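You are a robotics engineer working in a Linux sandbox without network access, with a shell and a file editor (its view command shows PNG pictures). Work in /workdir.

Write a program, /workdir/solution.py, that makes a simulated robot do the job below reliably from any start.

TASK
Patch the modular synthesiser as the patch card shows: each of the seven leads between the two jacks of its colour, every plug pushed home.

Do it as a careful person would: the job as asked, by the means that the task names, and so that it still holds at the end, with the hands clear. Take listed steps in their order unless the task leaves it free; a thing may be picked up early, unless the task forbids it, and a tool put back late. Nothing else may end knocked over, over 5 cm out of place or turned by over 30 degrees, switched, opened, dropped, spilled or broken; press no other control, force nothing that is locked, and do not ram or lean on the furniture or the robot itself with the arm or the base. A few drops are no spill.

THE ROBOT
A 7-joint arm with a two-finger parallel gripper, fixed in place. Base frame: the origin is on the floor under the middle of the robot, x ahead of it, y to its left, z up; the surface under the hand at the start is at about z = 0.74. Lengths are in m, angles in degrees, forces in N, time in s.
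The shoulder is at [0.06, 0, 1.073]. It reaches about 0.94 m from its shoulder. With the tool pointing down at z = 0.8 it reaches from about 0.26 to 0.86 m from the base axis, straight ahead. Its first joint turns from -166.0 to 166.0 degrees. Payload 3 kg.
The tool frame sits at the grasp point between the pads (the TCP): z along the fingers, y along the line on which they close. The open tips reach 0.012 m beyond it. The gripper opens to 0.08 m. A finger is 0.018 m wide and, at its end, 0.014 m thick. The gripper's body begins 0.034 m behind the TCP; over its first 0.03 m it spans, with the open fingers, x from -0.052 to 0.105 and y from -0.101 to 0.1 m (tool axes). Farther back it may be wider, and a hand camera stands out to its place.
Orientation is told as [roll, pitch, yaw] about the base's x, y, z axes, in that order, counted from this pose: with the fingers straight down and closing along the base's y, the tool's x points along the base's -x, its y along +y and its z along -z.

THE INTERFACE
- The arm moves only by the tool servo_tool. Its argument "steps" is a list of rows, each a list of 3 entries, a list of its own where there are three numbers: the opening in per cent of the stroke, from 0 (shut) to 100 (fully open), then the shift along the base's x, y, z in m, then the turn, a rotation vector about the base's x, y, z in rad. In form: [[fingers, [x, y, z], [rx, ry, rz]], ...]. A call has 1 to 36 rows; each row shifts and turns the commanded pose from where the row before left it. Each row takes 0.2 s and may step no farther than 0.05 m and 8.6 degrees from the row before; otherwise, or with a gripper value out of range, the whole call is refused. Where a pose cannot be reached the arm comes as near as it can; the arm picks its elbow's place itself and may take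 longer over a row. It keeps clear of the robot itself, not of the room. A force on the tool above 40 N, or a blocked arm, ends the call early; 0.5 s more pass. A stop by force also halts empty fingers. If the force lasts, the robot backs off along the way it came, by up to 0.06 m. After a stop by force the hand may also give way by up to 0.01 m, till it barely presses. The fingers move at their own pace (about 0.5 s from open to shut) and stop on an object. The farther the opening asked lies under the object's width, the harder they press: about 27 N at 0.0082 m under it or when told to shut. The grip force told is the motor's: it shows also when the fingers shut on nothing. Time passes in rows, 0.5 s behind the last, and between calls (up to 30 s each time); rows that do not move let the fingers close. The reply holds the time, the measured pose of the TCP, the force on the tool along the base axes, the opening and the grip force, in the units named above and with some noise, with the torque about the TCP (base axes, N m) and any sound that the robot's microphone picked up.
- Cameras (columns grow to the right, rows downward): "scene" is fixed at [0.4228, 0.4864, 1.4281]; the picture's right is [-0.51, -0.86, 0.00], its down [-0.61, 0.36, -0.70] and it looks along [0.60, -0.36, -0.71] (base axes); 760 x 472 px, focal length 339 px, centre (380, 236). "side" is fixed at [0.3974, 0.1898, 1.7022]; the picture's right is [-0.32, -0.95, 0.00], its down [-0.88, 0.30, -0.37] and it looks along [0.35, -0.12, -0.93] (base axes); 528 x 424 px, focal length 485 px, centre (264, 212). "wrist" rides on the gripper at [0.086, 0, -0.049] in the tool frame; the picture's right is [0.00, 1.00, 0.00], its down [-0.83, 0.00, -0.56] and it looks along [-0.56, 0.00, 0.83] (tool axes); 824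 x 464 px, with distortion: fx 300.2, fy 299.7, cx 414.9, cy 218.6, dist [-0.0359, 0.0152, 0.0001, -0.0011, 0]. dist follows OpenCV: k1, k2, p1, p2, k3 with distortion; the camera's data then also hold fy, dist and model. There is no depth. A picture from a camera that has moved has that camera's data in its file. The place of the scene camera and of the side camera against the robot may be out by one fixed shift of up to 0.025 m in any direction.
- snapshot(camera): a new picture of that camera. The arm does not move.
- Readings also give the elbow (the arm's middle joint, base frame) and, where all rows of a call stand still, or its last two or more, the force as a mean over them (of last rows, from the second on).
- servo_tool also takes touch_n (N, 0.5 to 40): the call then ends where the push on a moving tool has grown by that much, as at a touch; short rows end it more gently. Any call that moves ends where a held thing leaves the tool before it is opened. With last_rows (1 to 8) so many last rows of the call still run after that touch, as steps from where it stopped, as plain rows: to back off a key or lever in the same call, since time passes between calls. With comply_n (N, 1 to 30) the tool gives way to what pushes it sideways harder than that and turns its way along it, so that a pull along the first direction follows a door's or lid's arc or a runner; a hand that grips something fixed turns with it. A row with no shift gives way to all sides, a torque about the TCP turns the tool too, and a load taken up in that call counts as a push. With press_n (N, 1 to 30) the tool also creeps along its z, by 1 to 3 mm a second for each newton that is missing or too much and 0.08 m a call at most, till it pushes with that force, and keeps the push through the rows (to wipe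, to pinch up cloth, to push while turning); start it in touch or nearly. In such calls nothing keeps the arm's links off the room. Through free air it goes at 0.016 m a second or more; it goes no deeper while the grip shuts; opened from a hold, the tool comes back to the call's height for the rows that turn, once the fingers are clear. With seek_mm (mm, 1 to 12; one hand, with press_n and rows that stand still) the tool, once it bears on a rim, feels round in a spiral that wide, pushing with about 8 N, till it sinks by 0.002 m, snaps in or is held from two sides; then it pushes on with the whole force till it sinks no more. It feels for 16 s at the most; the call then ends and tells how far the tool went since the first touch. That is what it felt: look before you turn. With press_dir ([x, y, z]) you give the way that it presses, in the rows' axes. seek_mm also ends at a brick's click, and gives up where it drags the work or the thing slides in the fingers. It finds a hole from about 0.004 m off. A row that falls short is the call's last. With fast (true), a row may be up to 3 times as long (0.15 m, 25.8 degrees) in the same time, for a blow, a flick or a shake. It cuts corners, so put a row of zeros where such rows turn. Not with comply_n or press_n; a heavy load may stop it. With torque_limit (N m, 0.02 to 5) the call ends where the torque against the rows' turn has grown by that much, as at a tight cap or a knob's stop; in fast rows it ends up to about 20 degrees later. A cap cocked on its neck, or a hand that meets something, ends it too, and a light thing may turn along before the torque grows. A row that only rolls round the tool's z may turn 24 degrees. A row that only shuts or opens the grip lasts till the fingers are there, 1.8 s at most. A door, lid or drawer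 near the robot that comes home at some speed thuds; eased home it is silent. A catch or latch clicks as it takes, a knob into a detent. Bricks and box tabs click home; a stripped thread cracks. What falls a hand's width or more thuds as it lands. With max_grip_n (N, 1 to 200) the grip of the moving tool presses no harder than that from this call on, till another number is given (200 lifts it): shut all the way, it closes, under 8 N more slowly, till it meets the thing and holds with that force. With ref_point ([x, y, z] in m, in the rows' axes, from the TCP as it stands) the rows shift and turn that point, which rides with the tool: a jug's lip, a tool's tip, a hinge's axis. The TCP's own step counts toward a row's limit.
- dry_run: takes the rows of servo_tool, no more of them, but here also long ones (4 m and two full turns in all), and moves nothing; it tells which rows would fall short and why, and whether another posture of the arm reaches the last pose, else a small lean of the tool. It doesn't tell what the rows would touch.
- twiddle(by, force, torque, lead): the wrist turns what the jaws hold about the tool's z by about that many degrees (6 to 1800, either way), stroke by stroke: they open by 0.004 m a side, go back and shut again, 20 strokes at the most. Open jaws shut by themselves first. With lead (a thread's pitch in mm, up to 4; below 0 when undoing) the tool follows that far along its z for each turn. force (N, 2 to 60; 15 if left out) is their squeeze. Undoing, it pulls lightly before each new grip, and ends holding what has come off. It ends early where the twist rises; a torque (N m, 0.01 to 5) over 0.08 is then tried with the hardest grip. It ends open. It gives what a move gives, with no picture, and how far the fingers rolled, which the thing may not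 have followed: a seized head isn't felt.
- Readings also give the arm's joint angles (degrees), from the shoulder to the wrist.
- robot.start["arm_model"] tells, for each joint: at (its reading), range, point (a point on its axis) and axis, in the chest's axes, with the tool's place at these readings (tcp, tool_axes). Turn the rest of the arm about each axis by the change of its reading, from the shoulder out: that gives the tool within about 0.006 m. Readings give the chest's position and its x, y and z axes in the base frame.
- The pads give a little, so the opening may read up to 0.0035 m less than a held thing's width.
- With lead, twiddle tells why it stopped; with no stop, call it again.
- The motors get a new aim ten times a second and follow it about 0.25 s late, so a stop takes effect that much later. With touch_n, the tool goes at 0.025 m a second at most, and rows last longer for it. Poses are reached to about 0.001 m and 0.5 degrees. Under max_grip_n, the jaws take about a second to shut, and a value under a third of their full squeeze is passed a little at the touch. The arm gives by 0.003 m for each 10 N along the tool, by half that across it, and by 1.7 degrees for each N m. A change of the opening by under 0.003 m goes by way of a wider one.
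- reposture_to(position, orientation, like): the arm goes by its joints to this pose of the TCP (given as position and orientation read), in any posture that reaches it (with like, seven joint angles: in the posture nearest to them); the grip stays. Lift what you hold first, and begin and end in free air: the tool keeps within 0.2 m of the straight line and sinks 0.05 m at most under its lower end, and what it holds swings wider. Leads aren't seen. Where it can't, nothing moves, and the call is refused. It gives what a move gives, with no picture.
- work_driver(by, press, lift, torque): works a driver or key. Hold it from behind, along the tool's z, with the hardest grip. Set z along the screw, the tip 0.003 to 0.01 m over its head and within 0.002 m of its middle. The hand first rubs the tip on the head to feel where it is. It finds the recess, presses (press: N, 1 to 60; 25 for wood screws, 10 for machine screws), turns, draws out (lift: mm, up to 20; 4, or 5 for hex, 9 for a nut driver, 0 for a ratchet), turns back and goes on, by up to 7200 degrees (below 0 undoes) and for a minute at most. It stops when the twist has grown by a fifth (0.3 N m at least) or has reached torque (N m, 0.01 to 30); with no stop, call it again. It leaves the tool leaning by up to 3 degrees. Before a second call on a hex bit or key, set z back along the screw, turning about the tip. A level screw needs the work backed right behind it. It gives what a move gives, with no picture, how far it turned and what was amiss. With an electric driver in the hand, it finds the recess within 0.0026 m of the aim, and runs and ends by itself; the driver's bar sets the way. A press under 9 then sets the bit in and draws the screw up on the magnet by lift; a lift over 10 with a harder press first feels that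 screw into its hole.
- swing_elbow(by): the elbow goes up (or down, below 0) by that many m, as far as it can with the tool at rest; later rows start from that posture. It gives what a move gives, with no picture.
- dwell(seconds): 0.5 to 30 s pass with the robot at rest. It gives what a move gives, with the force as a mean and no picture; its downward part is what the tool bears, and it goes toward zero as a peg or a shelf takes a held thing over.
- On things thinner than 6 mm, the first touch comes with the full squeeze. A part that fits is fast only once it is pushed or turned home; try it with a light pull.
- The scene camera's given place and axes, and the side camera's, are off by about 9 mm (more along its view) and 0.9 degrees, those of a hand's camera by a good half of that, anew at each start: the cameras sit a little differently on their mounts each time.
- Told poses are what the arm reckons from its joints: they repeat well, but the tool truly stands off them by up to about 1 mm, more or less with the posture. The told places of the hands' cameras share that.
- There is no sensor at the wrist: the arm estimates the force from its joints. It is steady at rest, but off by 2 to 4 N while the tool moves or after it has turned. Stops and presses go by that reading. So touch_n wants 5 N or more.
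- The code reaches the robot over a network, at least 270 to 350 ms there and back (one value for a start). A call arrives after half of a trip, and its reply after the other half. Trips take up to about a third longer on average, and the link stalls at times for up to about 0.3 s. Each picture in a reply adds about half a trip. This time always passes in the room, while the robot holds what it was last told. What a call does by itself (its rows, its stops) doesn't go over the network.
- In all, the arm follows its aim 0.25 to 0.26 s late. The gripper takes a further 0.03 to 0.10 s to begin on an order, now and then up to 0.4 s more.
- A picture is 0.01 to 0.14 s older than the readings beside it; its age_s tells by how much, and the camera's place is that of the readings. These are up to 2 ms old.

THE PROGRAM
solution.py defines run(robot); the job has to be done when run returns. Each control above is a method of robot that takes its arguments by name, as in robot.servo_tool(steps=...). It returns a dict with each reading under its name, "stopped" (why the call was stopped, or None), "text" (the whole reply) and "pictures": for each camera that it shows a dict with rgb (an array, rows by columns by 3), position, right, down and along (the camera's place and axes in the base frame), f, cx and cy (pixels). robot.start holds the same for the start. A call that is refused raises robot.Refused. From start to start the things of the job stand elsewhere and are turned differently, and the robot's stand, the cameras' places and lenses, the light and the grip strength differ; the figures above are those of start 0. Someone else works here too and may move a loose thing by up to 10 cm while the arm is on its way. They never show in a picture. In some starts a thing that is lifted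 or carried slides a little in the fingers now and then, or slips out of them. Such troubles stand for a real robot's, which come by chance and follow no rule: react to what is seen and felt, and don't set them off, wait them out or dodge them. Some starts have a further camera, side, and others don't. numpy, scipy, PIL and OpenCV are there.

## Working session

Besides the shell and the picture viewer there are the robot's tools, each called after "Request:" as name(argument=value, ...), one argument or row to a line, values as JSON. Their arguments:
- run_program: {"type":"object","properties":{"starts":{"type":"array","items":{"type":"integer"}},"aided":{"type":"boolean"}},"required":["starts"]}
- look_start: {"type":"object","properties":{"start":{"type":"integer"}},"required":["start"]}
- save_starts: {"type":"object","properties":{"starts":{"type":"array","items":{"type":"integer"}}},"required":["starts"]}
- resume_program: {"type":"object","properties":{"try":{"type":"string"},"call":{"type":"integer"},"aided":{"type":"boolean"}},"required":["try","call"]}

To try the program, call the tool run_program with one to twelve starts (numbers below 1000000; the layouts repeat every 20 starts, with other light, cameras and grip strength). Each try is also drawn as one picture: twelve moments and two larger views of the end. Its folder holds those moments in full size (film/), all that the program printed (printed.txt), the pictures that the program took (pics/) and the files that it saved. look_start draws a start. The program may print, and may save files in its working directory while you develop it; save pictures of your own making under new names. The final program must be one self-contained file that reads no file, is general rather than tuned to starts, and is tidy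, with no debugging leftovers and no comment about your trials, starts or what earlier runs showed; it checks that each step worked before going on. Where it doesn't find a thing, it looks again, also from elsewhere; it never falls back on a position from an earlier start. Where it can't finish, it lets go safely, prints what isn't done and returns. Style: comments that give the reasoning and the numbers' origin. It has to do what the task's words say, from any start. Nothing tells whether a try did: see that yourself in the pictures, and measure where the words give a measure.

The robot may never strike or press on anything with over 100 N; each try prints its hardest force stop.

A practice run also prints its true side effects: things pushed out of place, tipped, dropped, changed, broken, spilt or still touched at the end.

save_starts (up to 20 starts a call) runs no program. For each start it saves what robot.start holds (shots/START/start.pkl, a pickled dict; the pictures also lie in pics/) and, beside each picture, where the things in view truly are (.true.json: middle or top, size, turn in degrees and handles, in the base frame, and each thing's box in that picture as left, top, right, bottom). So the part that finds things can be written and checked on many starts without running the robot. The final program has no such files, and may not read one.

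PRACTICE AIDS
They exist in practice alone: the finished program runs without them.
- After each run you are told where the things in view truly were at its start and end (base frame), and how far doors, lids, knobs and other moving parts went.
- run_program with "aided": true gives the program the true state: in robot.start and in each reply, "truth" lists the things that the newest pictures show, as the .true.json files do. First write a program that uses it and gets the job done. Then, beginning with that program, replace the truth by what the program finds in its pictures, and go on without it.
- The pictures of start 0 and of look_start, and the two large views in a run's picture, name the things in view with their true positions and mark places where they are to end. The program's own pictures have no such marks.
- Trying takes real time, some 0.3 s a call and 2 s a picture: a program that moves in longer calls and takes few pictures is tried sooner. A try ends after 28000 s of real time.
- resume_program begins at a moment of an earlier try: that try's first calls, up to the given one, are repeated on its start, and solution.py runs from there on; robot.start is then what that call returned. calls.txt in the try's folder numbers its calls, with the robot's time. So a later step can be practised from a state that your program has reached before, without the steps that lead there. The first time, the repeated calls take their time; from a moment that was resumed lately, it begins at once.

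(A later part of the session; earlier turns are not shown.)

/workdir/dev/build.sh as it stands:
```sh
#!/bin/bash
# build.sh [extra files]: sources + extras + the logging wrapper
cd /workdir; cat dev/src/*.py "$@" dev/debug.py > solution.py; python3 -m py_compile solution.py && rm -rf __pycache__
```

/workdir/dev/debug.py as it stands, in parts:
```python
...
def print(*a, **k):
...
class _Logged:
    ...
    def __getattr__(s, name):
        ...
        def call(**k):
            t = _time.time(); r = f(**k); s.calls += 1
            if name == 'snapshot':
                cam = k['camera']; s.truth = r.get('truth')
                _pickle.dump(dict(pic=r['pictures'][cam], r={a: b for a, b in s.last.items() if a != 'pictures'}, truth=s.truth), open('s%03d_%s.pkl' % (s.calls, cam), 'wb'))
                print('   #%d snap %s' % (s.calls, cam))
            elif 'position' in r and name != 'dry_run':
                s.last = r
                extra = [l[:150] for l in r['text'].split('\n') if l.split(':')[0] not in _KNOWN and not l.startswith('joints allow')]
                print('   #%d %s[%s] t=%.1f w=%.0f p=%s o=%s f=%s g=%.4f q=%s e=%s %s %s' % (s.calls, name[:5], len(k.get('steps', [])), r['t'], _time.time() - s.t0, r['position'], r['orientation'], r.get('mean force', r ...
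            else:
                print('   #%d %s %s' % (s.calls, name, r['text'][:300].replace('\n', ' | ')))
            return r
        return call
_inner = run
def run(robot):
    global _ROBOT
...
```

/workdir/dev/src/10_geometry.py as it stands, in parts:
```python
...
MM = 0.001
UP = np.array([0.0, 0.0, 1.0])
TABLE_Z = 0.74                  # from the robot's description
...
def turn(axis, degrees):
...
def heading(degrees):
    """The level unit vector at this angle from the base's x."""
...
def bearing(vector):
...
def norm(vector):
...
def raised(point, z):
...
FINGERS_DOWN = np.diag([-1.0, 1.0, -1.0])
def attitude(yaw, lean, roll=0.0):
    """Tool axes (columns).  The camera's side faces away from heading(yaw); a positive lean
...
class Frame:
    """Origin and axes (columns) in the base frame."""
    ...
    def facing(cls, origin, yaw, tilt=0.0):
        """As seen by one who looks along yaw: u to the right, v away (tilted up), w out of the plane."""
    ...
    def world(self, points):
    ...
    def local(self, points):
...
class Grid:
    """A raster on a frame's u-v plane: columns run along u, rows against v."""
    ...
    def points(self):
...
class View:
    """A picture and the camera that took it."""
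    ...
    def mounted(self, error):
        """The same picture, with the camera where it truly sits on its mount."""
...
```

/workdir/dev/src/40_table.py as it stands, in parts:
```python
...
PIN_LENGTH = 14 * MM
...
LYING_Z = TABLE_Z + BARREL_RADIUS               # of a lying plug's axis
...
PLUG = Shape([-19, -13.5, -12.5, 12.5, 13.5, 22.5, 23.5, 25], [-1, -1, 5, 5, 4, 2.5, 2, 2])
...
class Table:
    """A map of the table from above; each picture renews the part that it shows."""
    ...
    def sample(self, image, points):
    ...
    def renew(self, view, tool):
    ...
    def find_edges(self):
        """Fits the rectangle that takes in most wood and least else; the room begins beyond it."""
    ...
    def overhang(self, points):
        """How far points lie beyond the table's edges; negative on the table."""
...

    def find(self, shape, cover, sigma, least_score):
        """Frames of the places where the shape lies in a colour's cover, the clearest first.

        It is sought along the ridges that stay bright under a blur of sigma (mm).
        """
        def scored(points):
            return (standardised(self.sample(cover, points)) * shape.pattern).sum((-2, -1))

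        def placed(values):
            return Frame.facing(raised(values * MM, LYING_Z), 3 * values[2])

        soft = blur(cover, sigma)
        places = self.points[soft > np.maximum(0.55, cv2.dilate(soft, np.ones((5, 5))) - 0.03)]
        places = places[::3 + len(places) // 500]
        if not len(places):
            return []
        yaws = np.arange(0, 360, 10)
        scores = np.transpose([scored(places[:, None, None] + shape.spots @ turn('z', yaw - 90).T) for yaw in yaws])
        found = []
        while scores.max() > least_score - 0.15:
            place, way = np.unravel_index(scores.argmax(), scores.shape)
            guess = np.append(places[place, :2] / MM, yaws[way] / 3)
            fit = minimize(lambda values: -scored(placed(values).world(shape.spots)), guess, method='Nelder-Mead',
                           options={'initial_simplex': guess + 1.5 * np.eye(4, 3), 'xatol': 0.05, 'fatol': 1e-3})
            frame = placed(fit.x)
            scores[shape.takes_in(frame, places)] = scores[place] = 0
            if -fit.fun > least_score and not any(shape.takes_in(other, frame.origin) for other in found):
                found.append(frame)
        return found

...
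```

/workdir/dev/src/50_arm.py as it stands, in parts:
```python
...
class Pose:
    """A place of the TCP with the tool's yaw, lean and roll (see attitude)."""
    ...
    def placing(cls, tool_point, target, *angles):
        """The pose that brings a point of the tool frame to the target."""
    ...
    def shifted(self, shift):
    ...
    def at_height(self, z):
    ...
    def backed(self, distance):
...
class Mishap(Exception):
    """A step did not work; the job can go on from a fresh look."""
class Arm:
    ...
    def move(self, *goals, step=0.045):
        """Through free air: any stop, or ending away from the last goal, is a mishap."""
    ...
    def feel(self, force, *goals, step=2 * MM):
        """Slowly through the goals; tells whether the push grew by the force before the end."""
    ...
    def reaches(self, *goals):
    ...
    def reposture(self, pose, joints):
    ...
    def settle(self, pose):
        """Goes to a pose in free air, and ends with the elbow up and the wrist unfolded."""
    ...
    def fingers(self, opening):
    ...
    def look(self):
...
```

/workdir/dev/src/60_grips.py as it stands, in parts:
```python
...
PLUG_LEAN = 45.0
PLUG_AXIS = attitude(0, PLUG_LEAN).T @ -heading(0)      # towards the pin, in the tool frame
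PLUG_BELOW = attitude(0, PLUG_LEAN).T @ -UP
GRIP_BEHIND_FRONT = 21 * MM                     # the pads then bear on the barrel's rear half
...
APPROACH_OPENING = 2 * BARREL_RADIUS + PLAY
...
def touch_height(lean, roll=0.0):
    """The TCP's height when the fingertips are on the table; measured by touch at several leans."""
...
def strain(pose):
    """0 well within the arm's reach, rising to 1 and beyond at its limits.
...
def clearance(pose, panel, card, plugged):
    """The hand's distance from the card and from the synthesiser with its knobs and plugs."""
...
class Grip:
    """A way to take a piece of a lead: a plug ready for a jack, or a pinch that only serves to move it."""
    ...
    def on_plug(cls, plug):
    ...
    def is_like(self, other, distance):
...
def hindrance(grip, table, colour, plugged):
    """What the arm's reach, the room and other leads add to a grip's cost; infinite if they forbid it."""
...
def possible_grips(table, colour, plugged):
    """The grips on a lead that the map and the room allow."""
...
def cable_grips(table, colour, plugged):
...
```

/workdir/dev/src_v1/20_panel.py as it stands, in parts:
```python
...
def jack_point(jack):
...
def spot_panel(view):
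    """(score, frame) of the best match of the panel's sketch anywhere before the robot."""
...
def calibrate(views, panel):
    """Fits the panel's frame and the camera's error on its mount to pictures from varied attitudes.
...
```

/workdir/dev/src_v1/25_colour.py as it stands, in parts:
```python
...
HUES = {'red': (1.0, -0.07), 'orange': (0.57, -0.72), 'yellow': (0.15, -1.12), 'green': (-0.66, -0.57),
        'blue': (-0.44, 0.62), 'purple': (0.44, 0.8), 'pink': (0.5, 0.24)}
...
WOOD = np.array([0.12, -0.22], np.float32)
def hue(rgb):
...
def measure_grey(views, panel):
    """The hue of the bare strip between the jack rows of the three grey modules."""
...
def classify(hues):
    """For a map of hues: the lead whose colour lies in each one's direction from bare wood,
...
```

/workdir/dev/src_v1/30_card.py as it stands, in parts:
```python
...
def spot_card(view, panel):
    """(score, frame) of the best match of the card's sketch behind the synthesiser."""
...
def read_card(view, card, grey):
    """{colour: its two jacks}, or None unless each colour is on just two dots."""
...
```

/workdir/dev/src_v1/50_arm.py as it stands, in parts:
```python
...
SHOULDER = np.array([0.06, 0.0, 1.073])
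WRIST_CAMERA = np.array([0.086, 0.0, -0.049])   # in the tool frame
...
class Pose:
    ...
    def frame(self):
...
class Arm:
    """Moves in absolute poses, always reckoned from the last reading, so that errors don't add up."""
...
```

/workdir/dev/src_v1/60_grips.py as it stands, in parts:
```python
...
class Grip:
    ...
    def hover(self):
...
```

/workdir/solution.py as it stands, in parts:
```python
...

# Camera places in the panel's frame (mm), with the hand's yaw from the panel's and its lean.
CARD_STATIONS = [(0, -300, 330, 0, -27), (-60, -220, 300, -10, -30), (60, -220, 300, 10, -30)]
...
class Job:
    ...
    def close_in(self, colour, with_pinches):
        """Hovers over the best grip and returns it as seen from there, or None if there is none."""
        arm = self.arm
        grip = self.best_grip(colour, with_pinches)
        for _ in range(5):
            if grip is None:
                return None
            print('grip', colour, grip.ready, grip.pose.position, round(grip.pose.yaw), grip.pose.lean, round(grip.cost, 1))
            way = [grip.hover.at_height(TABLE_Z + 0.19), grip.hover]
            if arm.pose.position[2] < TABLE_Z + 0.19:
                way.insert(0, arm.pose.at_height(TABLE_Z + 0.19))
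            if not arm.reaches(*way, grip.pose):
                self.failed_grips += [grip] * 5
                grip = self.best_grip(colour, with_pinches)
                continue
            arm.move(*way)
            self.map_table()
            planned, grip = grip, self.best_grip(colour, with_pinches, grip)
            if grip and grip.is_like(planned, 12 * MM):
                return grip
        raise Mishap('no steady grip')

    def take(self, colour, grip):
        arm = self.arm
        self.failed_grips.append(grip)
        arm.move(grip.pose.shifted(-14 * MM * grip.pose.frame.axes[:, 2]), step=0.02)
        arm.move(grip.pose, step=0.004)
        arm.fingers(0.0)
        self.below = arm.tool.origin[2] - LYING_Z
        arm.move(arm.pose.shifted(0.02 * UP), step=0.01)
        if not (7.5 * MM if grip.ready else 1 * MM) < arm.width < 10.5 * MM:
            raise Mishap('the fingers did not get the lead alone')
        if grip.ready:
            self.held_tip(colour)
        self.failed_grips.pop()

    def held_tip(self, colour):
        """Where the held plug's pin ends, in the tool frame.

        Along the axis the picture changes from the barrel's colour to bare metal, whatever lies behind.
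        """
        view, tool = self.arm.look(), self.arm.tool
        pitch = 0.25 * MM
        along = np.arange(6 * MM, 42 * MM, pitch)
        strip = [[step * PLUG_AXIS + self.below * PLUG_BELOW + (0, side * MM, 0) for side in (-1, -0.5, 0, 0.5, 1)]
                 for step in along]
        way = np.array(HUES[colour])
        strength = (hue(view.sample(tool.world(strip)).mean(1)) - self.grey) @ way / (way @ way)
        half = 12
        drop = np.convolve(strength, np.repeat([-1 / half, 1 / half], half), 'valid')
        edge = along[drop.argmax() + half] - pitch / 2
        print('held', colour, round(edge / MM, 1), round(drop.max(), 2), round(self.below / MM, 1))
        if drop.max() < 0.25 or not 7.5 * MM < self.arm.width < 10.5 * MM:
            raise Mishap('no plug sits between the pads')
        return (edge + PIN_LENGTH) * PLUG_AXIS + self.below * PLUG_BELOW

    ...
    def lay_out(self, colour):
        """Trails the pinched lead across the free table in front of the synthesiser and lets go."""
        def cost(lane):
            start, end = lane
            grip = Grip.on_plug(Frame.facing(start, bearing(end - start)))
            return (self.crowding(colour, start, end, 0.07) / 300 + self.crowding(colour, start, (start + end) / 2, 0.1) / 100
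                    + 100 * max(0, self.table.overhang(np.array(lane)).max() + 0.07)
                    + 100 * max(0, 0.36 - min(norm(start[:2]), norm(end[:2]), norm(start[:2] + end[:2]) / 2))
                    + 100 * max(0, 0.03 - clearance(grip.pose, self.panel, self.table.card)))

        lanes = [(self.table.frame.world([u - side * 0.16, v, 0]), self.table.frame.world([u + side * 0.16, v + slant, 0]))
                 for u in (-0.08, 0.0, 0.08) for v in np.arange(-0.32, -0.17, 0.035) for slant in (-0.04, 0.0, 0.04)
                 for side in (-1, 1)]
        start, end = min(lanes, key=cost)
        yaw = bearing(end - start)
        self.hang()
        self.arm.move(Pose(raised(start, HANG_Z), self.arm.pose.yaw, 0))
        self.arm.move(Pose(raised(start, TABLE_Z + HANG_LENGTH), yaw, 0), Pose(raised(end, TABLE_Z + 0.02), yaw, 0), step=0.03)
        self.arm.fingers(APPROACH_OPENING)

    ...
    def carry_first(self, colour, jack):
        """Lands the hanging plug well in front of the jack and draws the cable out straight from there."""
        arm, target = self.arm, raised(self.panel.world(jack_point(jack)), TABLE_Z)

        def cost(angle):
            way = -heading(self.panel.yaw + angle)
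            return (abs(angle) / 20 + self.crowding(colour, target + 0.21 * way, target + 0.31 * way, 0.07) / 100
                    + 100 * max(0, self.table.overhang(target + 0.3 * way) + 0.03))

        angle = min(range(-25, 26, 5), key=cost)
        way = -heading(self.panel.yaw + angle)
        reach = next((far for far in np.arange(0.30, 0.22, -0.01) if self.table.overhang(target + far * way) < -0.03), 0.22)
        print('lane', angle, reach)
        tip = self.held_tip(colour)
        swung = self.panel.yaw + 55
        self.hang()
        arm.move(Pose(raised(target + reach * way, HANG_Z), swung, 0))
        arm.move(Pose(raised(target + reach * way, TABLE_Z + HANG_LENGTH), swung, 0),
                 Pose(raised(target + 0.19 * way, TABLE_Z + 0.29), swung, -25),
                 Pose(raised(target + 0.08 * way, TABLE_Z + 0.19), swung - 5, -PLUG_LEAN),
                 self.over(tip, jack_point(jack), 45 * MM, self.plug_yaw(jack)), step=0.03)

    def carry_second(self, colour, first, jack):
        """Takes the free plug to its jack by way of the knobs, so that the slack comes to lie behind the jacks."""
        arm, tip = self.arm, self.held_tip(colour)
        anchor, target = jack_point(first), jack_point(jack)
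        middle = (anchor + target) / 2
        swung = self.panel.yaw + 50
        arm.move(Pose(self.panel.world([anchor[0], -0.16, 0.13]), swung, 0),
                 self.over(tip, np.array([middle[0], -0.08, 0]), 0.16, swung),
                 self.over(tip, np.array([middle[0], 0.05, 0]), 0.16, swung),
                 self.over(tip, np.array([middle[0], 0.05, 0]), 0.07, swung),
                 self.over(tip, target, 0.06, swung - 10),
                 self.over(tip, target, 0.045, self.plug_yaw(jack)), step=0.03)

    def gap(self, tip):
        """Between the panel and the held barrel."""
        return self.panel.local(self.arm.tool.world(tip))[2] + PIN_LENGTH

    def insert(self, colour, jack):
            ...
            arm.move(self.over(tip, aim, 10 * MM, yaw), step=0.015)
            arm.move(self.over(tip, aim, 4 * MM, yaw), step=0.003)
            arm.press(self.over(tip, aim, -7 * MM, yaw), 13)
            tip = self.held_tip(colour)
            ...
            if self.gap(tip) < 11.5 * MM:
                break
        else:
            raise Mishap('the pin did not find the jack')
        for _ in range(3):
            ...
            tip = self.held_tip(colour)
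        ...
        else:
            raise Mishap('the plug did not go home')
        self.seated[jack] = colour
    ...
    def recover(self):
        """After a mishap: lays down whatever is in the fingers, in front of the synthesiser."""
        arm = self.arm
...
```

```bash
cd /workdir; cat > dev/src/70_job.py <<'E'


# ---------------------------------------------------------------- the job

TRAVEL_Z = TABLE_Z + 0.24       # the hand clears the plugged leads' arches
HANG_Z = TABLE_Z + 0.50         # a hanging lead clears the synthesiser
# The cable arches away from the camera's side of a held plug; its far pin then hangs this far
# below the TCP and this far to that side.
HANG_LENGTH, HANG_OFFSET = 0.345, 0.05

# Camera places in the panel's frame (mm), with the hand's yaw from the panel's and its lean.
CARD_STATIONS = [(0, -300, 330, 0, -27), (-60, -220, 300, -10, -30), (60, -220, 300, 10, -30)]
CLOSE_STATIONS = [(-100, -120, 170, -45, 5), (0, -120, 170, 0, 10), (100, -120, 170, 45, 5), (0, -170, 100, 0, -20)]
TABLE_STATIONS = [(260, -80, 310, -30, 10), (200, -230, 330, -20, 20), (0, -250, 300, 0, 30),
                  (-200, -230, 330, 20, 20), (-260, -80, 310, 30, 10)]
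HOME_STATION = (0, -250, 280, 0, 20)


class Job:
    def __init__(self, robot):
        self.arm = Arm(robot)
        self.start_pictures = robot.start['pictures']
        self.panel = self.table = self.grey = self.patch = None
        self.seated = {}                        # jack: the colour that is in it
        self.failed_grips = []
        self.below = None                       # how far the held plug's axis passes from the TCP
        self.draws = 0

    # ------------------------------------------------------------ looking

    def station(self, u, v, height, yaw, lean):
        return Pose.placing(WRIST_CAMERA, self.panel.world(np.array([u, v, height]) * MM), self.panel.yaw + yaw, lean)

    def look_from(self, station):
        self.arm.move(self.station(*station))
        return self.arm.look()

    def map_table(self):
        self.table.renew(self.arm.look(), self.arm.tool)

    def survey(self):
        self.arm.opening = APPROACH_OPENING
        _, self.panel = max((spot_panel(View(self.start_pictures[camera])) for camera in ('scene', 'wrist')),
                            key=lambda found: found[0])
        overview = self.look_from(CARD_STATIONS[0])
        _, self.panel = spot_panel(overview)
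        views = [self.look_from(station) for station in CLOSE_STATIONS]
        self.panel, self.arm.mount, counts = calibrate(views + [overview], self.panel)
        print('panel', self.panel.origin, self.panel.yaw, counts)  #D
        self.grey = measure_grey([view.mounted(self.arm.mount) for view in views], self.panel)
        overview = overview.mounted(self.arm.mount)
        score, card = spot_card(overview, self.panel)
        self.patch = read_card(overview, card, self.grey)
        print('card', score, self.patch)  #D
        self.table = Table(self.panel, card, self.grey)
        self.arm.move(self.station(*HOME_STATION))
        for station in TABLE_STATIONS:
            self.arm.move(self.station(*station))
            self.map_table()
        self.table.find_edges()
        print('table', self.table.top.origin, self.table.top.yaw, self.table.half_size)  #D

    def go_home(self):
        """Up and in front of the synthesiser."""
        arm, home = self.arm, self.station(*HOME_STATION)
        pose = arm.pose
        if pose.position[2] < TRAVEL_Z:
            arm.move(pose.at_height(TRAVEL_Z) if pose.lean > -40 else
                     Pose(raised((pose.position + home.position) / 2, TRAVEL_Z), pose.yaw, -35))
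        arm.settle(home)

    # ------------------------------------------------------------ taking hold

    def best_grip(self, colour, planned=None):
        def cost(grip):
            return (grip.cost + sum(2.0 for failed in self.failed_grips if grip.is_like(failed, 20 * MM))
                    - (1.0 if planned and grip.is_like(planned, 12 * MM) else 0.0))

        grips = possible_grips(self.table, colour, self.seated)
        if min(map(cost, grips), default=np.inf) > 6:
            grips += cable_grips(self.table, colour, self.seated)
        return min(grips, key=cost, default=None)

    def close_in(self, colour):
        """Hovers over the best grip and returns it as seen from there, or None if there is none."""
        arm = self.arm
        grip = self.best_grip(colour)
        for _ in range(5):
            if grip is None:
                return None
            print('grip', colour, 'ready' if grip.ready else 'barrel' if grip.shape is PLUG else 'cable', (self.panel.local(grip.piece.origin) / MM).round(), (grip.pose.angles - (self.panel.yaw, 0, 0)).round(), round(grip.cost, 1))  #D
            way = [grip.hover]
            if not (norm(arm.pose.position - grip.hover.position) < 0.02 and norm(arm.pose.angles - grip.hover.angles) < 10):
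                way = [arm.pose.at_height(max(arm.pose.position[2], TABLE_Z + 0.19)), grip.hover.at_height(TABLE_Z + 0.19)] + way
            if not arm.reaches(*way, grip.pose):
                self.failed_grips += [grip] * 5
                grip = self.best_grip(colour)
                continue
            arm.move(*way)
            self.map_table()
            planned, grip = grip, self.best_grip(colour, grip)
            if grip and grip.is_like(planned, 12 * MM):
                return grip
        raise Mishap('no steady grip')

    def take(self, colour, grip):
        arm = self.arm
        self.failed_grips.append(grip)
        arm.opening = grip.opening
        arm.move(grip.pose.backed(16 * MM), step=0.02)
        arm.feel(14, grip.pose, step=4 * MM)
        if arm.tool.origin[2] > grip.pose.position[2] + 2.5 * MM:
            raise Mishap('the fingers came down on something')
        arm.fingers(0.0)
        self.below = arm.tool.origin[2] - LYING_Z
        arm.move(arm.pose.shifted(0.02 * UP), step=0.01)
        if not (7.5 * MM if grip.ready else 1 * MM) < arm.width < 10.5 * MM:
            raise Mishap('the fingers did not get the lead alone')
        if grip.ready:
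            self.held_tip(colour)
        self.failed_grips.pop()
        self.table.forget(colour)

    def held_tip(self, colour):
        """Where the held plug's pin ends, in the tool frame.

        Along the axis the picture changes from the barrel's colour to bare metal, whatever lies behind.
        """
        view, tool = self.arm.look(), self.arm.tool
        pitch = 0.25 * MM
        along = np.arange(6 * MM, 42 * MM, pitch)
        strip = [[step * PLUG_AXIS + self.below * PLUG_BELOW + (0, side * MM, 0) for side in (-1, -0.5, 0, 0.5, 1)]
                 for step in along]
        way = np.array(HUES[colour])
        strength = (hue(view.sample(tool.world(strip)).mean(1)) - self.grey) @ way / (way @ way)
        half = 12
        drop = np.convolve(strength, np.repeat([-1 / half, 1 / half], half), 'valid')
        edge = along[drop.argmax() + half] - pitch / 2
        print('held', colour, round(edge / MM, 1), round(drop.max(), 2), round(self.below / MM, 1))  #D
        if drop.max() < 0.25 or not 7.5 * MM < self.arm.width < 10.5 * MM:
            raise Mishap('no plug sits between the pads')
        return (edge + PIN_LENGTH) * PLUG_AXIS + self.below * PLUG_BELOW

    # ------------------------------------------------------------ moving a lead

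    def crowding(self, start, end, width):
        """Area (square mm) of leads in a lane on the table."""
        lane = Frame.facing(start, bearing(end - start))
        spots = lane.world(Grid((-width / 2, width / 2), (0, norm(end - start)), 2 * MM).points())
        return 4 * self.table.sample(self.table.covered * self.table.on_top, spots).sum()

    def awkwardness(self, colour, plug):
        """The cost of taking a plug from where it is to be laid, given that it may miss that place a little."""
        return (min(hindrance(Grip.on_plug(plug), self.table, colour, self.seated), 20)
                + self.crowding(plug.world([0, -0.04, 0]), plug.world([0, 0.04, 0]), 0.09) / 150
                + 100 * max(0, self.table.overhang(plug.origin) + 0.06))

    def landing(self, colour, jack):
        """Where the free plug of a lead in this jack is best laid: far enough out for the leaning
        hand to clear the case, and near enough for the cable to stay slack."""
        anchor = raised(self.panel.world(jack_point(jack)), LYING_Z)
        plugs = [(abs(angle) / 25 + abs(distance - 0.21) * 40,
                  Frame.facing(anchor - distance * heading(self.panel.yaw + angle), self.panel.yaw + angle))
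                 for angle in range(-42, 43, 7) for distance in (0.17, 0.19, 0.21, 0.225)]
        return min(plugs, key=lambda entry: entry[0] + self.awkwardness(colour, entry[1]))[1]

    def hang(self, over):
        """Lifts the held lead till it hangs free, and takes it over a pose."""
        pose = self.arm.pose
        inward = np.clip(norm(pose.position[:2]), 0.42, 0.62) / norm(pose.position[:2])
        self.arm.move(Pose(raised(pose.position * (2 + inward) / 3, TABLE_Z + 0.15), *pose.angles),
                      Pose(raised(pose.position * inward, HANG_Z), pose.yaw, 10.0))
        self.arm.settle(over.at_height(HANG_Z))

    def release_pose(self, grip, plug):
        """Where the pinching hand lets go, for the plug to drop the last few mm onto that place."""
        poses = [Pose.placing(np.array([0, 0, 10 * MM]), plug.origin, plug.yaw + 180 * grip.reversed, lean)
                 .at_height(touch_height(lean) + 3 * MM + 0.4 * MM * abs(lean - grip.pose.lean))
                 for lean in (-15, 0, 15, 30) if abs(lean - grip.pose.lean) <= 30]
        return min(poses, key=lambda pose: 30 * strain(pose) + abs(pose.lean - grip.pose.lean) / 3)

    def put_down(self, pose):
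        self.arm.move(pose.shifted(15 * MM * UP), step=0.02)
        self.arm.feel(10, pose, step=4 * MM)
        self.arm.fingers(APPROACH_OPENING)
        self.arm.move(self.arm.pose.backed(0.05))

    def lay_out(self, colour, grip):
        """Trails the pinched lead across the free table in front of the synthesiser and lets go."""
        def cost(plug):
            tail, release = plug.world([0, 0.27, 0]), self.release_pose(grip, plug)
            return (self.awkwardness(colour, plug) + self.crowding(plug.origin, tail, 0.07) / 400
                    + 100 * max(0, self.table.overhang(tail) + 0.07) + 100 * max(0, self.panel.local(tail)[1] + 0.14)
                    + 100 * max(0, 0.36 - norm(tail[:2])) + 3 * strain(release))

        plug = min((Frame.facing(self.table.frame.world([side * u, v, 0]), self.panel.yaw + side * angle)
                    for side in (-1, 1) for u in (0.06, 0.12, 0.18) for v in np.arange(-0.30, -0.16, 0.033)
                    for angle in (75, 90, 105, 120)), key=cost)
        print('lay', (self.panel.local(plug.origin) / MM).round(), round(plug.yaw - self.panel.yaw), round(cost(plug), 1))  #D
        release = self.release_pose(grip, plug)
        start = Pose(raised(plug.world([0, 0.27, 0]), TABLE_Z + HANG_LENGTH + 0.02), release.yaw, 0)
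        self.hang(start)
        self.arm.move(start, release.shifted(0.04 * UP), step=0.03)
        self.put_down(release)

    def draw_out(self, colour, grip, jack):
        """Moves the pinched end of a lead that is in this jack away from the case."""
        arm, plug = self.arm, self.landing(colour, jack)
        if grip.shape is PLUG:
            release = self.release_pose(grip, plug)
        else:                                   # how much cable lies beyond the pinch isn't known
            way = plug.origin - grip.piece.origin
            release = grip.pose.shifted(way * min(1.0, 0.07 / norm(way)) + 4 * MM * UP)
        print('draw', (self.panel.local(plug.origin) / MM).round(), (release.angles - (self.panel.yaw, 0, 0)).round())  #D
        clear = TABLE_Z + 0.09                  # the hand's body then turns above the seated plugs
        arm.move(arm.pose.at_height(clear))
        # A seated plug comes out at 8 N.
        if arm.feel(7, release.at_height(clear), step=5 * MM):
            print('taut')  #D
            release = Pose(raised(arm.pose.position, release.position[2]) + 0.015 * plug.axes[:, 1], *arm.pose.angles)
            if clearance(release, self.panel, self.table.card, self.seated) < 4 * MM:
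                raise Mishap('the cable is caught')
        self.put_down(release)

    # ------------------------------------------------------------ plugging

    def plug_yaw(self, jack):
        row, column = jack
        return self.panel.yaw + (12 if (row, column + 1) in self.seated else 22)

    def over(self, tip, point, height, yaw):
        return Pose.placing(tip, self.panel.world(point + height * UP), yaw, -PLUG_LEAN)

    def carry_first(self, colour, jack):
        """Lands the hanging plug well in front of the jack and draws the cable out straight from there."""
        arm, plug = self.arm, self.landing(colour, jack)
        print('lane', (self.panel.local(plug.origin) / MM).round(), round(plug.yaw - self.panel.yaw))  #D
        tip = self.held_tip(colour)
        swung = self.panel.yaw + 55             # the wrist folds over more easily with the hand turned aside
        start = plug.world([0, -0.035, 0]) - HANG_OFFSET * heading(swung)
        end = self.over(tip, jack_point(jack), 40 * MM, swung - 15)

        def on_the_way(share, height, lean):
            return Pose(raised(start + share * (end.position - start), TABLE_Z + height), swung, lean)

        self.hang(on_the_way(0, 0, 15))
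        arm.move(on_the_way(0, HANG_LENGTH, 12), on_the_way(0.17, 0.295, 5), on_the_way(0.45, 0.235, -15),
                 on_the_way(0.75, 0.17, -36), end, self.over(tip, jack_point(jack), 28 * MM, self.plug_yaw(jack)), step=0.03)

    def carry_second(self, colour, first, jack):
        """Takes the free plug to its jack by way of the knobs, so that the slack comes to lie behind the jacks."""
        arm, tip = self.arm, self.held_tip(colour)
        anchor, target = jack_point(first), jack_point(jack)
        middle = (anchor + target) / 2
        swung = self.panel.yaw + 50
        arm.move(arm.pose.shifted(0.06 * UP), Pose(self.panel.world([anchor[0], -0.17, 0.13]), swung, 5),
                 self.over(tip, np.array([middle[0], -0.08, 0]), 0.14, swung),
                 self.over(tip, np.array([middle[0], 0.05, 0]), 0.14, swung),
                 self.over(tip, np.array([middle[0], 0.05, 0]), 0.09, swung),
                 self.over(tip, target, 0.075, swung - 10),
                 self.over(tip, target, 0.04, self.plug_yaw(jack)), step=0.03)

    def gap(self, tip):
        """Between the panel and the held barrel."""
        return self.panel.local(self.arm.tool.world(tip))[2] + PIN_LENGTH

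    def insert(self, colour, jack):
        arm, yaw = self.arm, self.plug_yaw(jack)
        tip = self.held_tip(colour)
        if not arm.reaches(self.over(tip, jack_point(jack), -20 * MM, yaw)):
            arm.move(self.over(tip, jack_point(jack), 0.11, yaw))
            azimuth = bearing(arm.pose.position - SHOULDER)
            arm.reposture(arm.pose, [azimuth + 35, 28, -35, 125, 145, 15, -135])
        ahead = self.panel.axes.T @ heading(yaw)
        for found in (0, -3, 3, -6, 6, -9, 9):
            aim = jack_point(jack) + found * MM * ahead
            arm.move(self.over(tip, aim, 10 * MM, yaw), step=0.015)
            arm.move(self.over(tip, aim, 4 * MM, yaw), step=0.003)
            arm.feel(11, self.over(tip, aim, -7.5 * MM, yaw))
            if self.gap(tip) < 10.5 * MM:
                tip = self.held_tip(colour)
            print('poke', found, ((self.panel.local(arm.tool.world(tip)) - aim) / MM).round(1), round(self.gap(tip) / MM, 1))  #D
            if self.gap(tip) < 10.5 * MM:
                break
        else:
            raise Mishap('the pin did not find the jack')
        arm.sounds.clear()
        for shift in ((3, 0, 6, -3) if found < 0 else (0, -3, 3, 6)):
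            aim = jack_point(jack) + shift * MM * ahead
            if shift != found:
                arm.feel(15, self.over(tip, aim, self.gap(tip) - PIN_LENGTH, yaw))
            found = shift
            arm.feel(15, self.over(tip, aim, -PIN_LENGTH - 2.5 * MM, yaw))
            print('push', shift, arm.sounds, round(self.gap(tip) / MM, 1))  #D
            if 'snap' in arm.sounds:
                break
        else:
            raise Mishap('the plug did not go home')
        self.seated[jack] = colour
        arm.fingers(14 * MM)
        arm.move(arm.pose.backed(0.03), arm.pose.backed(0.05).shifted(0.04 * UP), step=0.015)
        arm.opening = APPROACH_OPENING

    def unplug(self, colour, jack):
        arm, yaw = self.arm, self.plug_yaw(jack)
        self.below = touch_height(PLUG_LEAN) - LYING_Z
        tip = (GRIP_BEHIND_FRONT + PIN_LENGTH) * PLUG_AXIS + self.below * PLUG_BELOW
        hold = self.over(tip, jack_point(jack), -PIN_LENGTH, yaw)
        arm.move(Pose(hold.backed(0.1).position + 0.07 * UP, yaw + 30, -PLUG_LEAN), hold.backed(0.05))
        arm.move(hold, step=0.01)
        arm.fingers(0.0)
        arm.move(hold.shifted(0.03 * UP), step=0.003)
        del self.seated[jack]
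        self.table.forget(colour)

    def recover(self):
        """After a mishap: lays down whatever is in the fingers, in front of the synthesiser."""
        arm = self.arm
        if arm.opening == 0.0 and arm.width > 1 * MM:
            if arm.pose.position[2] > TABLE_Z + 0.045:
                arm.move(arm.pose.shifted(0.06 * UP), Pose(self.panel.world([0, -0.17, 0.13]), self.panel.yaw + 50, 0))
                arm.move(Pose(raised(self.panel.world([0, -0.2, 0]), TABLE_Z + 0.025), self.panel.yaw, 25))
        arm.fingers(APPROACH_OPENING)

    def patch_lead(self, colour):
        second, first = self.patch[colour]
        self.go_home()
        self.map_table()
        if first not in self.seated:
            self.draws = 0
            cover = self.table.cover(colour)
            middle = np.median(self.table.points[cover > 0.5], axis=0)
            if norm(self.panel.local(middle)[:2] - (0, -0.22)) > 0.16:
                nearest = min(TABLE_STATIONS, key=lambda station: norm(self.station(*station).position[:2] - middle[:2]))
                self.arm.move(self.station(*nearest))
                self.map_table()
            grip = self.close_in(colour)
            if grip is None:
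                raise Mishap('no grip')
            self.take(colour, grip)
            if grip.ready:
                self.carry_first(colour, first)
                self.insert(colour, first)
            else:
                self.lay_out(colour, grip)
        else:
            self.draws += 1
            grip = self.close_in(colour) if self.draws < 5 else None
            if grip is None:
                self.draws = 0
                self.go_home()
                self.unplug(colour, first)
                self.carry_first(colour, first)
                self.insert(colour, first)
                return
            self.take(colour, grip)
            if grip.ready:
                self.carry_second(colour, first, second)
                self.insert(colour, second)
            else:
                self.draw_out(colour, grip, first)

    def run(self):
        self.survey()
        for colour in sorted(self.patch, key=lambda colour: self.patch[colour][0][1])[:LEADS]:
            for _ in range(ATTEMPTS):
                if all(jack in self.seated for jack in self.patch[colour]):
                    break
                print('=====', colour, len(self.seated))  #D
                try:
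                    self.patch_lead(colour)
                except Mishap as mishap:
                    print('MISHAP', colour, mishap)  #D
                    self.recover()
            else:
                if not all(jack in self.seated for jack in self.patch[colour]):
                    break
        self.go_home()
        self.arm.look()
        print('seated', len(self.seated))  #D


def run(robot):
    Job(robot).run()
E
python3 - <<'E'
p='/workdir/dev/src/40_table.py'; s=open(p).read()
s=s.replace('''    def find(self, shape''','''    def forget(self, colour):
        """Wipes a lead that has been picked up off the map."""
        self.hues[cv2.dilate((self.cover(colour) > 0.3).astype(np.uint8), np.ones((5, 5))) > 0] = WOOD
        self.number, self.covered = classify(self.hues)

    def find(self, shape''')
open(p,'w').write(s)
p='/workdir/dev/debug.py'; s=open(p).read()
s=s.replace('''                print('   #%d snap %s' % (s.calls, cam))
''','''                print('   #%d snap %s' % (s.calls, cam), _true(s.truth))
''')
s=s.replace('''_inner = run
''','''_NOW = {}
def _true(truth):
    if not truth or 'colour' not in _NOW: return ''
    P = _NOW['job'].panel
    return ' '.join('%s t%d' % ((P.local(t['centre']) * 1000).round().astype(int).tolist(), t['tilt']) for t in truth if _NOW['colour'] in t['name'] and 'plug' in t['name'])
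_patch_lead = Job.patch_lead
def _pl(self, colour):
    _NOW.update(job=self, colour=colour)
    _pickle.dump(dict(panel=(self.panel.origin, self.panel.axes), card=(self.table.card.origin, self.table.card.axes), mount=self.arm.mount, grey=self.grey, top=(self.table.top.origin, self.table.top.axes, self.table.half_size)), open('state.pkl', 'wb'))
    return _patch_lead(self, colour)
Job.patch_lead = _pl
_inner = run
''')
open(p,'w').write(s)
E
echo "LEADS, ATTEMPTS = 3, 6" > dev/opt.py; dev/build.sh dev/opt.py && python3 - <<'E'
exec(open('/workdir/dev/lib.py').read())
print(np.abs(attitude(20,30)-turn('z',20)@turn('y',30)@FINGERS_DOWN).max())
for x in (.33,.36,.4,.45,.8,.85,.88):
    print(x,[round(strain(Pose((x,0,.755),0,l)),2) for l in (-15,0,15,30,45)], round(strain(Pose((x,0,.755),90,0,10)),2), round(strain(Pose((x,0,.755),90,0,-10)),2))
E
```

```text
1.1102230246251565e-16
0.33 [np.float64(2.17), np.float64(1.81), np.float64(1.06), np.float64(0.12), 0.0] 1.34 2.11
0.36 [np.float64(1.81), np.float64(1.37), np.float64(0.59), 0.0, 0.0] 0.87 1.71
0.4 [np.float64(1.28), np.float64(0.77), 0.0, 0.0, 0.0] 0.25 1.15
0.45 [np.float64(0.57), 0.0, 0.0, 0.0, 0.0] 0.0 0.42
0.8 [0.0, 0.0, np.float64(1.18), np.float64(3.15), np.float64(5.11)] 0.55 0.0
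0.85 [0.0, np.float64(1.01), np.float64(2.83), np.float64(4.8), np.float64(6.77)] 2.2 0.0
0.88 [np.float64(0.48), np.float64(2.0), np.float64(3.83), np.float64(5.8), np.float64(7.76)] 3.19 0.94
```

Request:
run_program(
  starts=[0,1,2,7,10],
  aided=true,
)

```text
start 0: the program ran to its end; ended at 433 s after 242 calls; force stops 0; side effects: none; picture: runs/012_start0/film.png
truly, at the start (base frame, m): red modular lead middle [0.846, 0.308, 0.743]; red patch plug middle [0.843, 0.2, 0.745], turned 166.0 degrees; red patch plug middle [0.884, 0.207, 0.745], turned 171.0 degrees; blue modular lead middle [0.76, 0.362, 0.743]; blue patch plug middle [0.731, 0.257, 0.745], turned 5.0 degrees; blue patch plug middle [0.772, 0.254, 0.745], turned 155.0 degrees; pink modular lead middle [0.652, 0.361, 0.743]; pink patch plug middle [0.61, 0.261, 0.745], turned -1.0 degrees; pink patch plug middle [0.651, 0.253, 0.745], turned 148.0 degrees; yellow modular lead middle [0.504, 0.237, 0.743]; yellow patch plug middle [0.448, 0.144, 0.745], turned -10.0 degrees; yellow patch plug middle [0.487, 0.129, 0.745], turned 45.0 degrees; green modular lead middle [0.798, -0.346, 0.743]; green patch plug middle [0.772, -0.241, 0.745], turned 170.0 degrees; green patch plug middle [0.814, -0.239, 0.745], turned 28.0 degrees; orange modular lead middle [0.695, -0.343, 0.743]
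truly, at the end (base frame, m): red modular lead middle [0.627, 0.119, 0.814]; red patch plug middle [0.625, 0.153, 0.802], turned -135.0 degrees; red patch plug middle [0.683, 0.051, 0.802], turned 9.0 degrees; blue modular lead middle [0.76, 0.362, 0.743]; blue patch plug middle [0.73, 0.257, 0.745], turned 5.0 degrees; blue patch plug middle [0.767, 0.254, 0.745], turned 150.0 degrees; pink modular lead middle [0.65, 0.362, 0.743]; pink patch plug middle [0.61, 0.261, 0.745], turned 2.0 degrees; pink patch plug middle [0.634, 0.258, 0.745], turned 120.0 degrees; yellow modular lead middle [0.564, 0.01, 0.756]; yellow patch plug middle [0.504, -0.023, 0.745], turned -156.0 degrees; yellow patch plug middle [0.454, 0.028, 0.745], turned -83.0 degrees; green modular lead middle [0.798, -0.346, 0.743]; green patch plug middle [0.772, -0.241, 0.745], turned 170.0 degrees; green patch plug middle [0.814, -0.239, 0.745], turned 28.0 degrees; orange modular lead middle [0.695, -0.343, 0.743]
MISHAP yellow the pin did not find the jack
seated 2
END wall 383 calls 242

start 1: the program ran to its end; ended at 731 s after 390 calls; force stops 0; side effects: none; picture: runs/012_start1/film.png
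truly, at the start (base frame, m): red modular lead middle [0.862, 0.247, 0.743]; red patch plug middle [0.841, 0.141, 0.745], turned 157.0 degrees; red patch plug middle [0.883, 0.14, 0.745], turned 161.0 degrees; blue modular lead middle [0.694, 0.293, 0.743]; blue patch plug middle [0.708, 0.186, 0.745], turned 29.0 degrees; blue patch plug middle [0.748, 0.199, 0.745], turned 178.0 degrees; pink modular lead middle [0.558, 0.207, 0.743]; pink patch plug middle [0.547, 0.102, 0.745], turned 14.0 degrees; pink patch plug middle [0.583, 0.1, 0.745], turned 173.0 degrees; yellow modular lead middle [0.487, 0.216, 0.743]; yellow patch plug middle [0.445, 0.115, 0.745], turned 10.0 degrees; yellow patch plug middle [0.484, 0.108, 0.745], turned 29.0 degrees; green modular lead middle [0.728, -0.425, 0.744]; green patch plug middle [0.754, -0.309, 0.745], turned 80.0 degrees; green patch plug middle [0.793, -0.35, 0.745], turned -16.0 degrees; orange modular lead middle [0.701, -0.459, 0.743]
truly, at the end (base frame, m): red modular lead middle [0.749, 0.037, 0.842]; red patch plug middle [0.683, 0.083, 0.801], turned -164.0 degrees; blue modular lead middle [0.605, -0.024, 0.779]; blue patch plug middle [0.462, -0.01, 0.745], turned -137.0 degrees; pink modular lead middle [0.561, 0.206, 0.743]; pink patch plug middle [0.565, 0.102, 0.745], turned 144.0 degrees; pink patch plug middle [0.584, 0.1, 0.745], turned 7.0 degrees; yellow modular lead middle [0.667, -0.036, 0.811]; yellow patch plug middle [0.681, 0.027, 0.801], turned -151.0 degrees; yellow patch plug middle [0.712, -0.058, 0.801], turned 157.0 degrees; green modular lead middle [0.728, -0.425, 0.744]; green patch plug middle [0.754, -0.309, 0.745], turned 80.0 degrees; green patch plug middle [0.793, -0.35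, 0.745], turned -16.0 degrees; orange modular lead middle [0.701, -0.459, 0.743]; orange patch plug middle [0.671, -0.357, 0.745], turned 28.0 degrees; orange patch plug middle [0.699, -0.351, 0.745], turned -90.0 degrees
MISHAP yellow no plug sits between the pads
MISHAP blue no plug sits between the pads
MISHAP blue it found no way there; nothing moved
MISHAP blue no plug sits between the pads
MISHAP blue the plug did not go home
seated 5
END wall 640 calls 389

start 2: the program ran to its end; ended at 536 s after 302 calls; force stops 0; side effects: none; picture: runs/012_start2/film.png
truly, at the start (base frame, m): red modular lead middle [0.76, 0.265, 0.743]; red patch plug middle [0.734, 0.16, 0.745], turned 154.0 degrees; red patch plug middle [0.776, 0.157, 0.745], turned 158.0 degrees; blue modular lead middle [0.647, 0.258, 0.743]; blue patch plug middle [0.652, 0.15, 0.745], turned 24.0 degrees; blue patch plug middle [0.693, 0.16, 0.745], turned 174.0 degrees; pink modular lead middle [0.513, 0.215, 0.743]; pink patch plug middle [0.473, 0.115, 0.745], turned -1.0 degrees; pink patch plug middle [0.514, 0.107, 0.745], turned 149.0 degrees; yellow modular lead middle [0.374, 0.202, 0.743]; yellow patch plug middle [0.383, 0.094, 0.745], turned 26.0 degrees; yellow patch plug middle [0.424, 0.105, 0.745], turned 80.0 degrees; green modular lead middle [0.731, -0.474, 0.743]; green patch plug middle [0.702, -0.37, 0.745], turned 171.0 degrees; green patch plug middle [0.744, -0.367, 0.745], turned 29.0 degrees; orange modular lead middle [0.634, -0.453, 0.743]
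truly, at the end (base frame, m): red modular lead middle [0.66, 0.026, 0.83]; red patch plug middle [0.591, 0.057, 0.802], turned -137.0 degrees; red patch plug middle [0.646, -0.047, 0.801], turned -7.0 degrees; blue modular lead middle [0.676, -0.039, 0.856]; blue patch plug middle [0.656, -0.102, 0.801], turned 162.0 degrees; blue patch plug middle [0.612, -0.053, 0.801], turned -162.0 degrees; pink modular lead middle [0.513, 0.215, 0.743]; pink patch plug middle [0.473, 0.115, 0.745], turned -1.0 degrees; pink patch plug middle [0.514, 0.107, 0.745], turned 149.0 degrees; yellow modular lead middle [0.673, -0.008, 0.846]; yellow patch plug middle [0.651, -0.074, 0.801], turned 170.0 degrees; yellow patch plug middle [0.602, 0.002, 0.801], turned -156.0 degrees; green modular lead middle [0.731, -0.474, 0.743]; green patch plug middle [0.702, -0.37, 0.745], turned 171.0 degrees; green patch plug middle [0.744, -0.367, 0.745], turned 29.0 degrees; orange modular lead middle [0.634, -0.453, 0.743]
seated 6
END wall 431 calls 302

start 7: the program ran to its end; ended at 387 s after 208 calls; force stops 1, the hardest at 40 N; side effects: none; picture: runs/012_start7/film.png
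truly, at the start (base frame, m): red modular lead middle [0.811, 0.373, 0.743]; red patch plug middle [0.825, 0.266, 0.745], turned 39.0 degrees; red patch plug middle [0.865, 0.279, 0.745], turned 173.0 degrees; blue modular lead middle [0.802, 0.257, 0.743]; blue patch plug middle [0.786, 0.164, 0.745], turned -15.0 degrees; blue patch plug middle [0.825, 0.148, 0.745], turned 151.0 degrees; pink modular lead middle [0.631, 0.386, 0.743]; pink patch plug middle [0.624, 0.277, 0.745], turned 18.0 degrees; pink patch plug middle [0.666, 0.283, 0.745], turned 167.0 degrees; yellow modular lead middle [0.487, 0.219, 0.743]; yellow patch plug middle [0.506, 0.112, 0.745], turned 32.0 degrees; yellow patch plug middle [0.545, 0.128, 0.745], turned 86.0 degrees; green modular lead middle [0.767, -0.354, 0.743]; green patch plug middle [0.769, -0.246, 0.745], turned 162.0 degrees; green patch plug middle [0.81, -0.255, 0.745], turned 11.0 degrees; orange modular lead middle [0.763, -0.2, 0.743]
truly, at the end (base frame, m): red modular lead middle [0.66, 0.076, 0.831]; red patch plug middle [0.658, 0.064, 0.801], turned 162.0 degrees; red patch plug middle [0.617, 0.173, 0.801], turned -150.0 degrees; blue modular lead middle [0.784, 0.255, 0.743]; blue patch plug middle [0.787, 0.163, 0.745], turned -8.0 degrees; blue patch plug middle [0.824, 0.149, 0.745], turned 164.0 degrees; pink modular lead middle [0.631, 0.386, 0.743]; pink patch plug middle [0.624, 0.277, 0.745], turned 18.0 degrees; pink patch plug middle [0.666, 0.283, 0.745], turned 167.0 degrees; yellow modular lead middle [0.616, 0.181, 0.784]; yellow patch plug middle [0.488, 0.146, 0.745], turned 127.0 degrees; yellow patch plug middle [0.621, 0.117, 0.802], turned -157.0 degrees; green modular lead middle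 [0.767, -0.354, 0.743]; green patch plug middle [0.769, -0.246, 0.745], turned 162.0 degrees; green patch plug middle [0.81, -0.255, 0.745], turned 11.0 degrees; orange modular lead middle [0.763, -0.2, 0.743]
seated 3
END wall 314 calls 208

start 10: the program ran to its end; ended at 392 s after 224 calls; force stops 0; side effects: none; picture: runs/012_start10/film.png
truly, at the start (base frame, m): red modular lead middle [0.782, -0.24, 0.743]; red patch plug middle [0.709, -0.324, 0.745], turned 108.0 degrees; red patch plug middle [0.748, -0.337, 0.745], turned 151.0 degrees; blue modular lead middle [0.789, -0.15, 0.744]; blue patch plug middle [0.706, -0.219, 0.745], turned -41.0 degrees; blue patch plug middle [0.733, -0.243, 0.745], turned -41.0 degrees; pink modular lead middle [0.766, -0.095, 0.743]; pink patch plug middle [0.662, -0.142, 0.745], turned 1.0 degrees; pink patch plug middle [0.69, -0.16, 0.745], turned -49.0 degrees; yellow modular lead middle [0.637, -0.022, 0.743]; yellow patch plug middle [0.557, -0.095, 0.745], turned -26.0 degrees; yellow patch plug middle [0.591, -0.12, 0.745], turned 29.0 degrees; green modular lead middle [0.421, -0.718, 0.743]; green patch plug middle [0.508, -0.653, 0.745], turned 103.0 degrees; green patch plug middle [0.526, -0.691, 0.745], turned -40.0 degrees; orange modular lead middle [0.258, -0.619, 0.743]
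truly, at the end (base frame, m): red modular lead middle [0.552, -0.223, 0.812]; red patch plug middle [0.579, -0.203, 0.801], turned 149.0 degrees; red patch plug middle [0.524, -0.306, 0.801], turned -38.0 degrees; blue modular lead middle [0.789, -0.15, 0.744]; blue patch plug middle [0.706, -0.219, 0.745], turned -40.0 degrees; blue patch plug middle [0.733, -0.243, 0.745], turned -40.0 degrees; pink modular lead middle [0.766, -0.095, 0.743]; pink patch plug middle [0.662, -0.141, 0.745], turned -39.0 degrees; pink patch plug middle [0.69, -0.16, 0.745], turned -50.0 degrees; yellow modular lead middle [0.591, -0.201, 0.786]; yellow patch plug middle [0.539, -0.243, 0.801], turned -31.0 degrees; yellow patch plug middle [0.487, -0.13, 0.745], turned -113.0 degrees; green modular lead middle [0.421, -0.718, 0.743]; green patch plug middle [0.508, -0.653, 0.745], turned 103.0 degrees; green patch plug middle [0.526, -0.691, 0.745], turned -40.0 degrees; orange modular lead middle [0.258, -0.619, 0.743]
seated 3
END wall 339 calls 224
```

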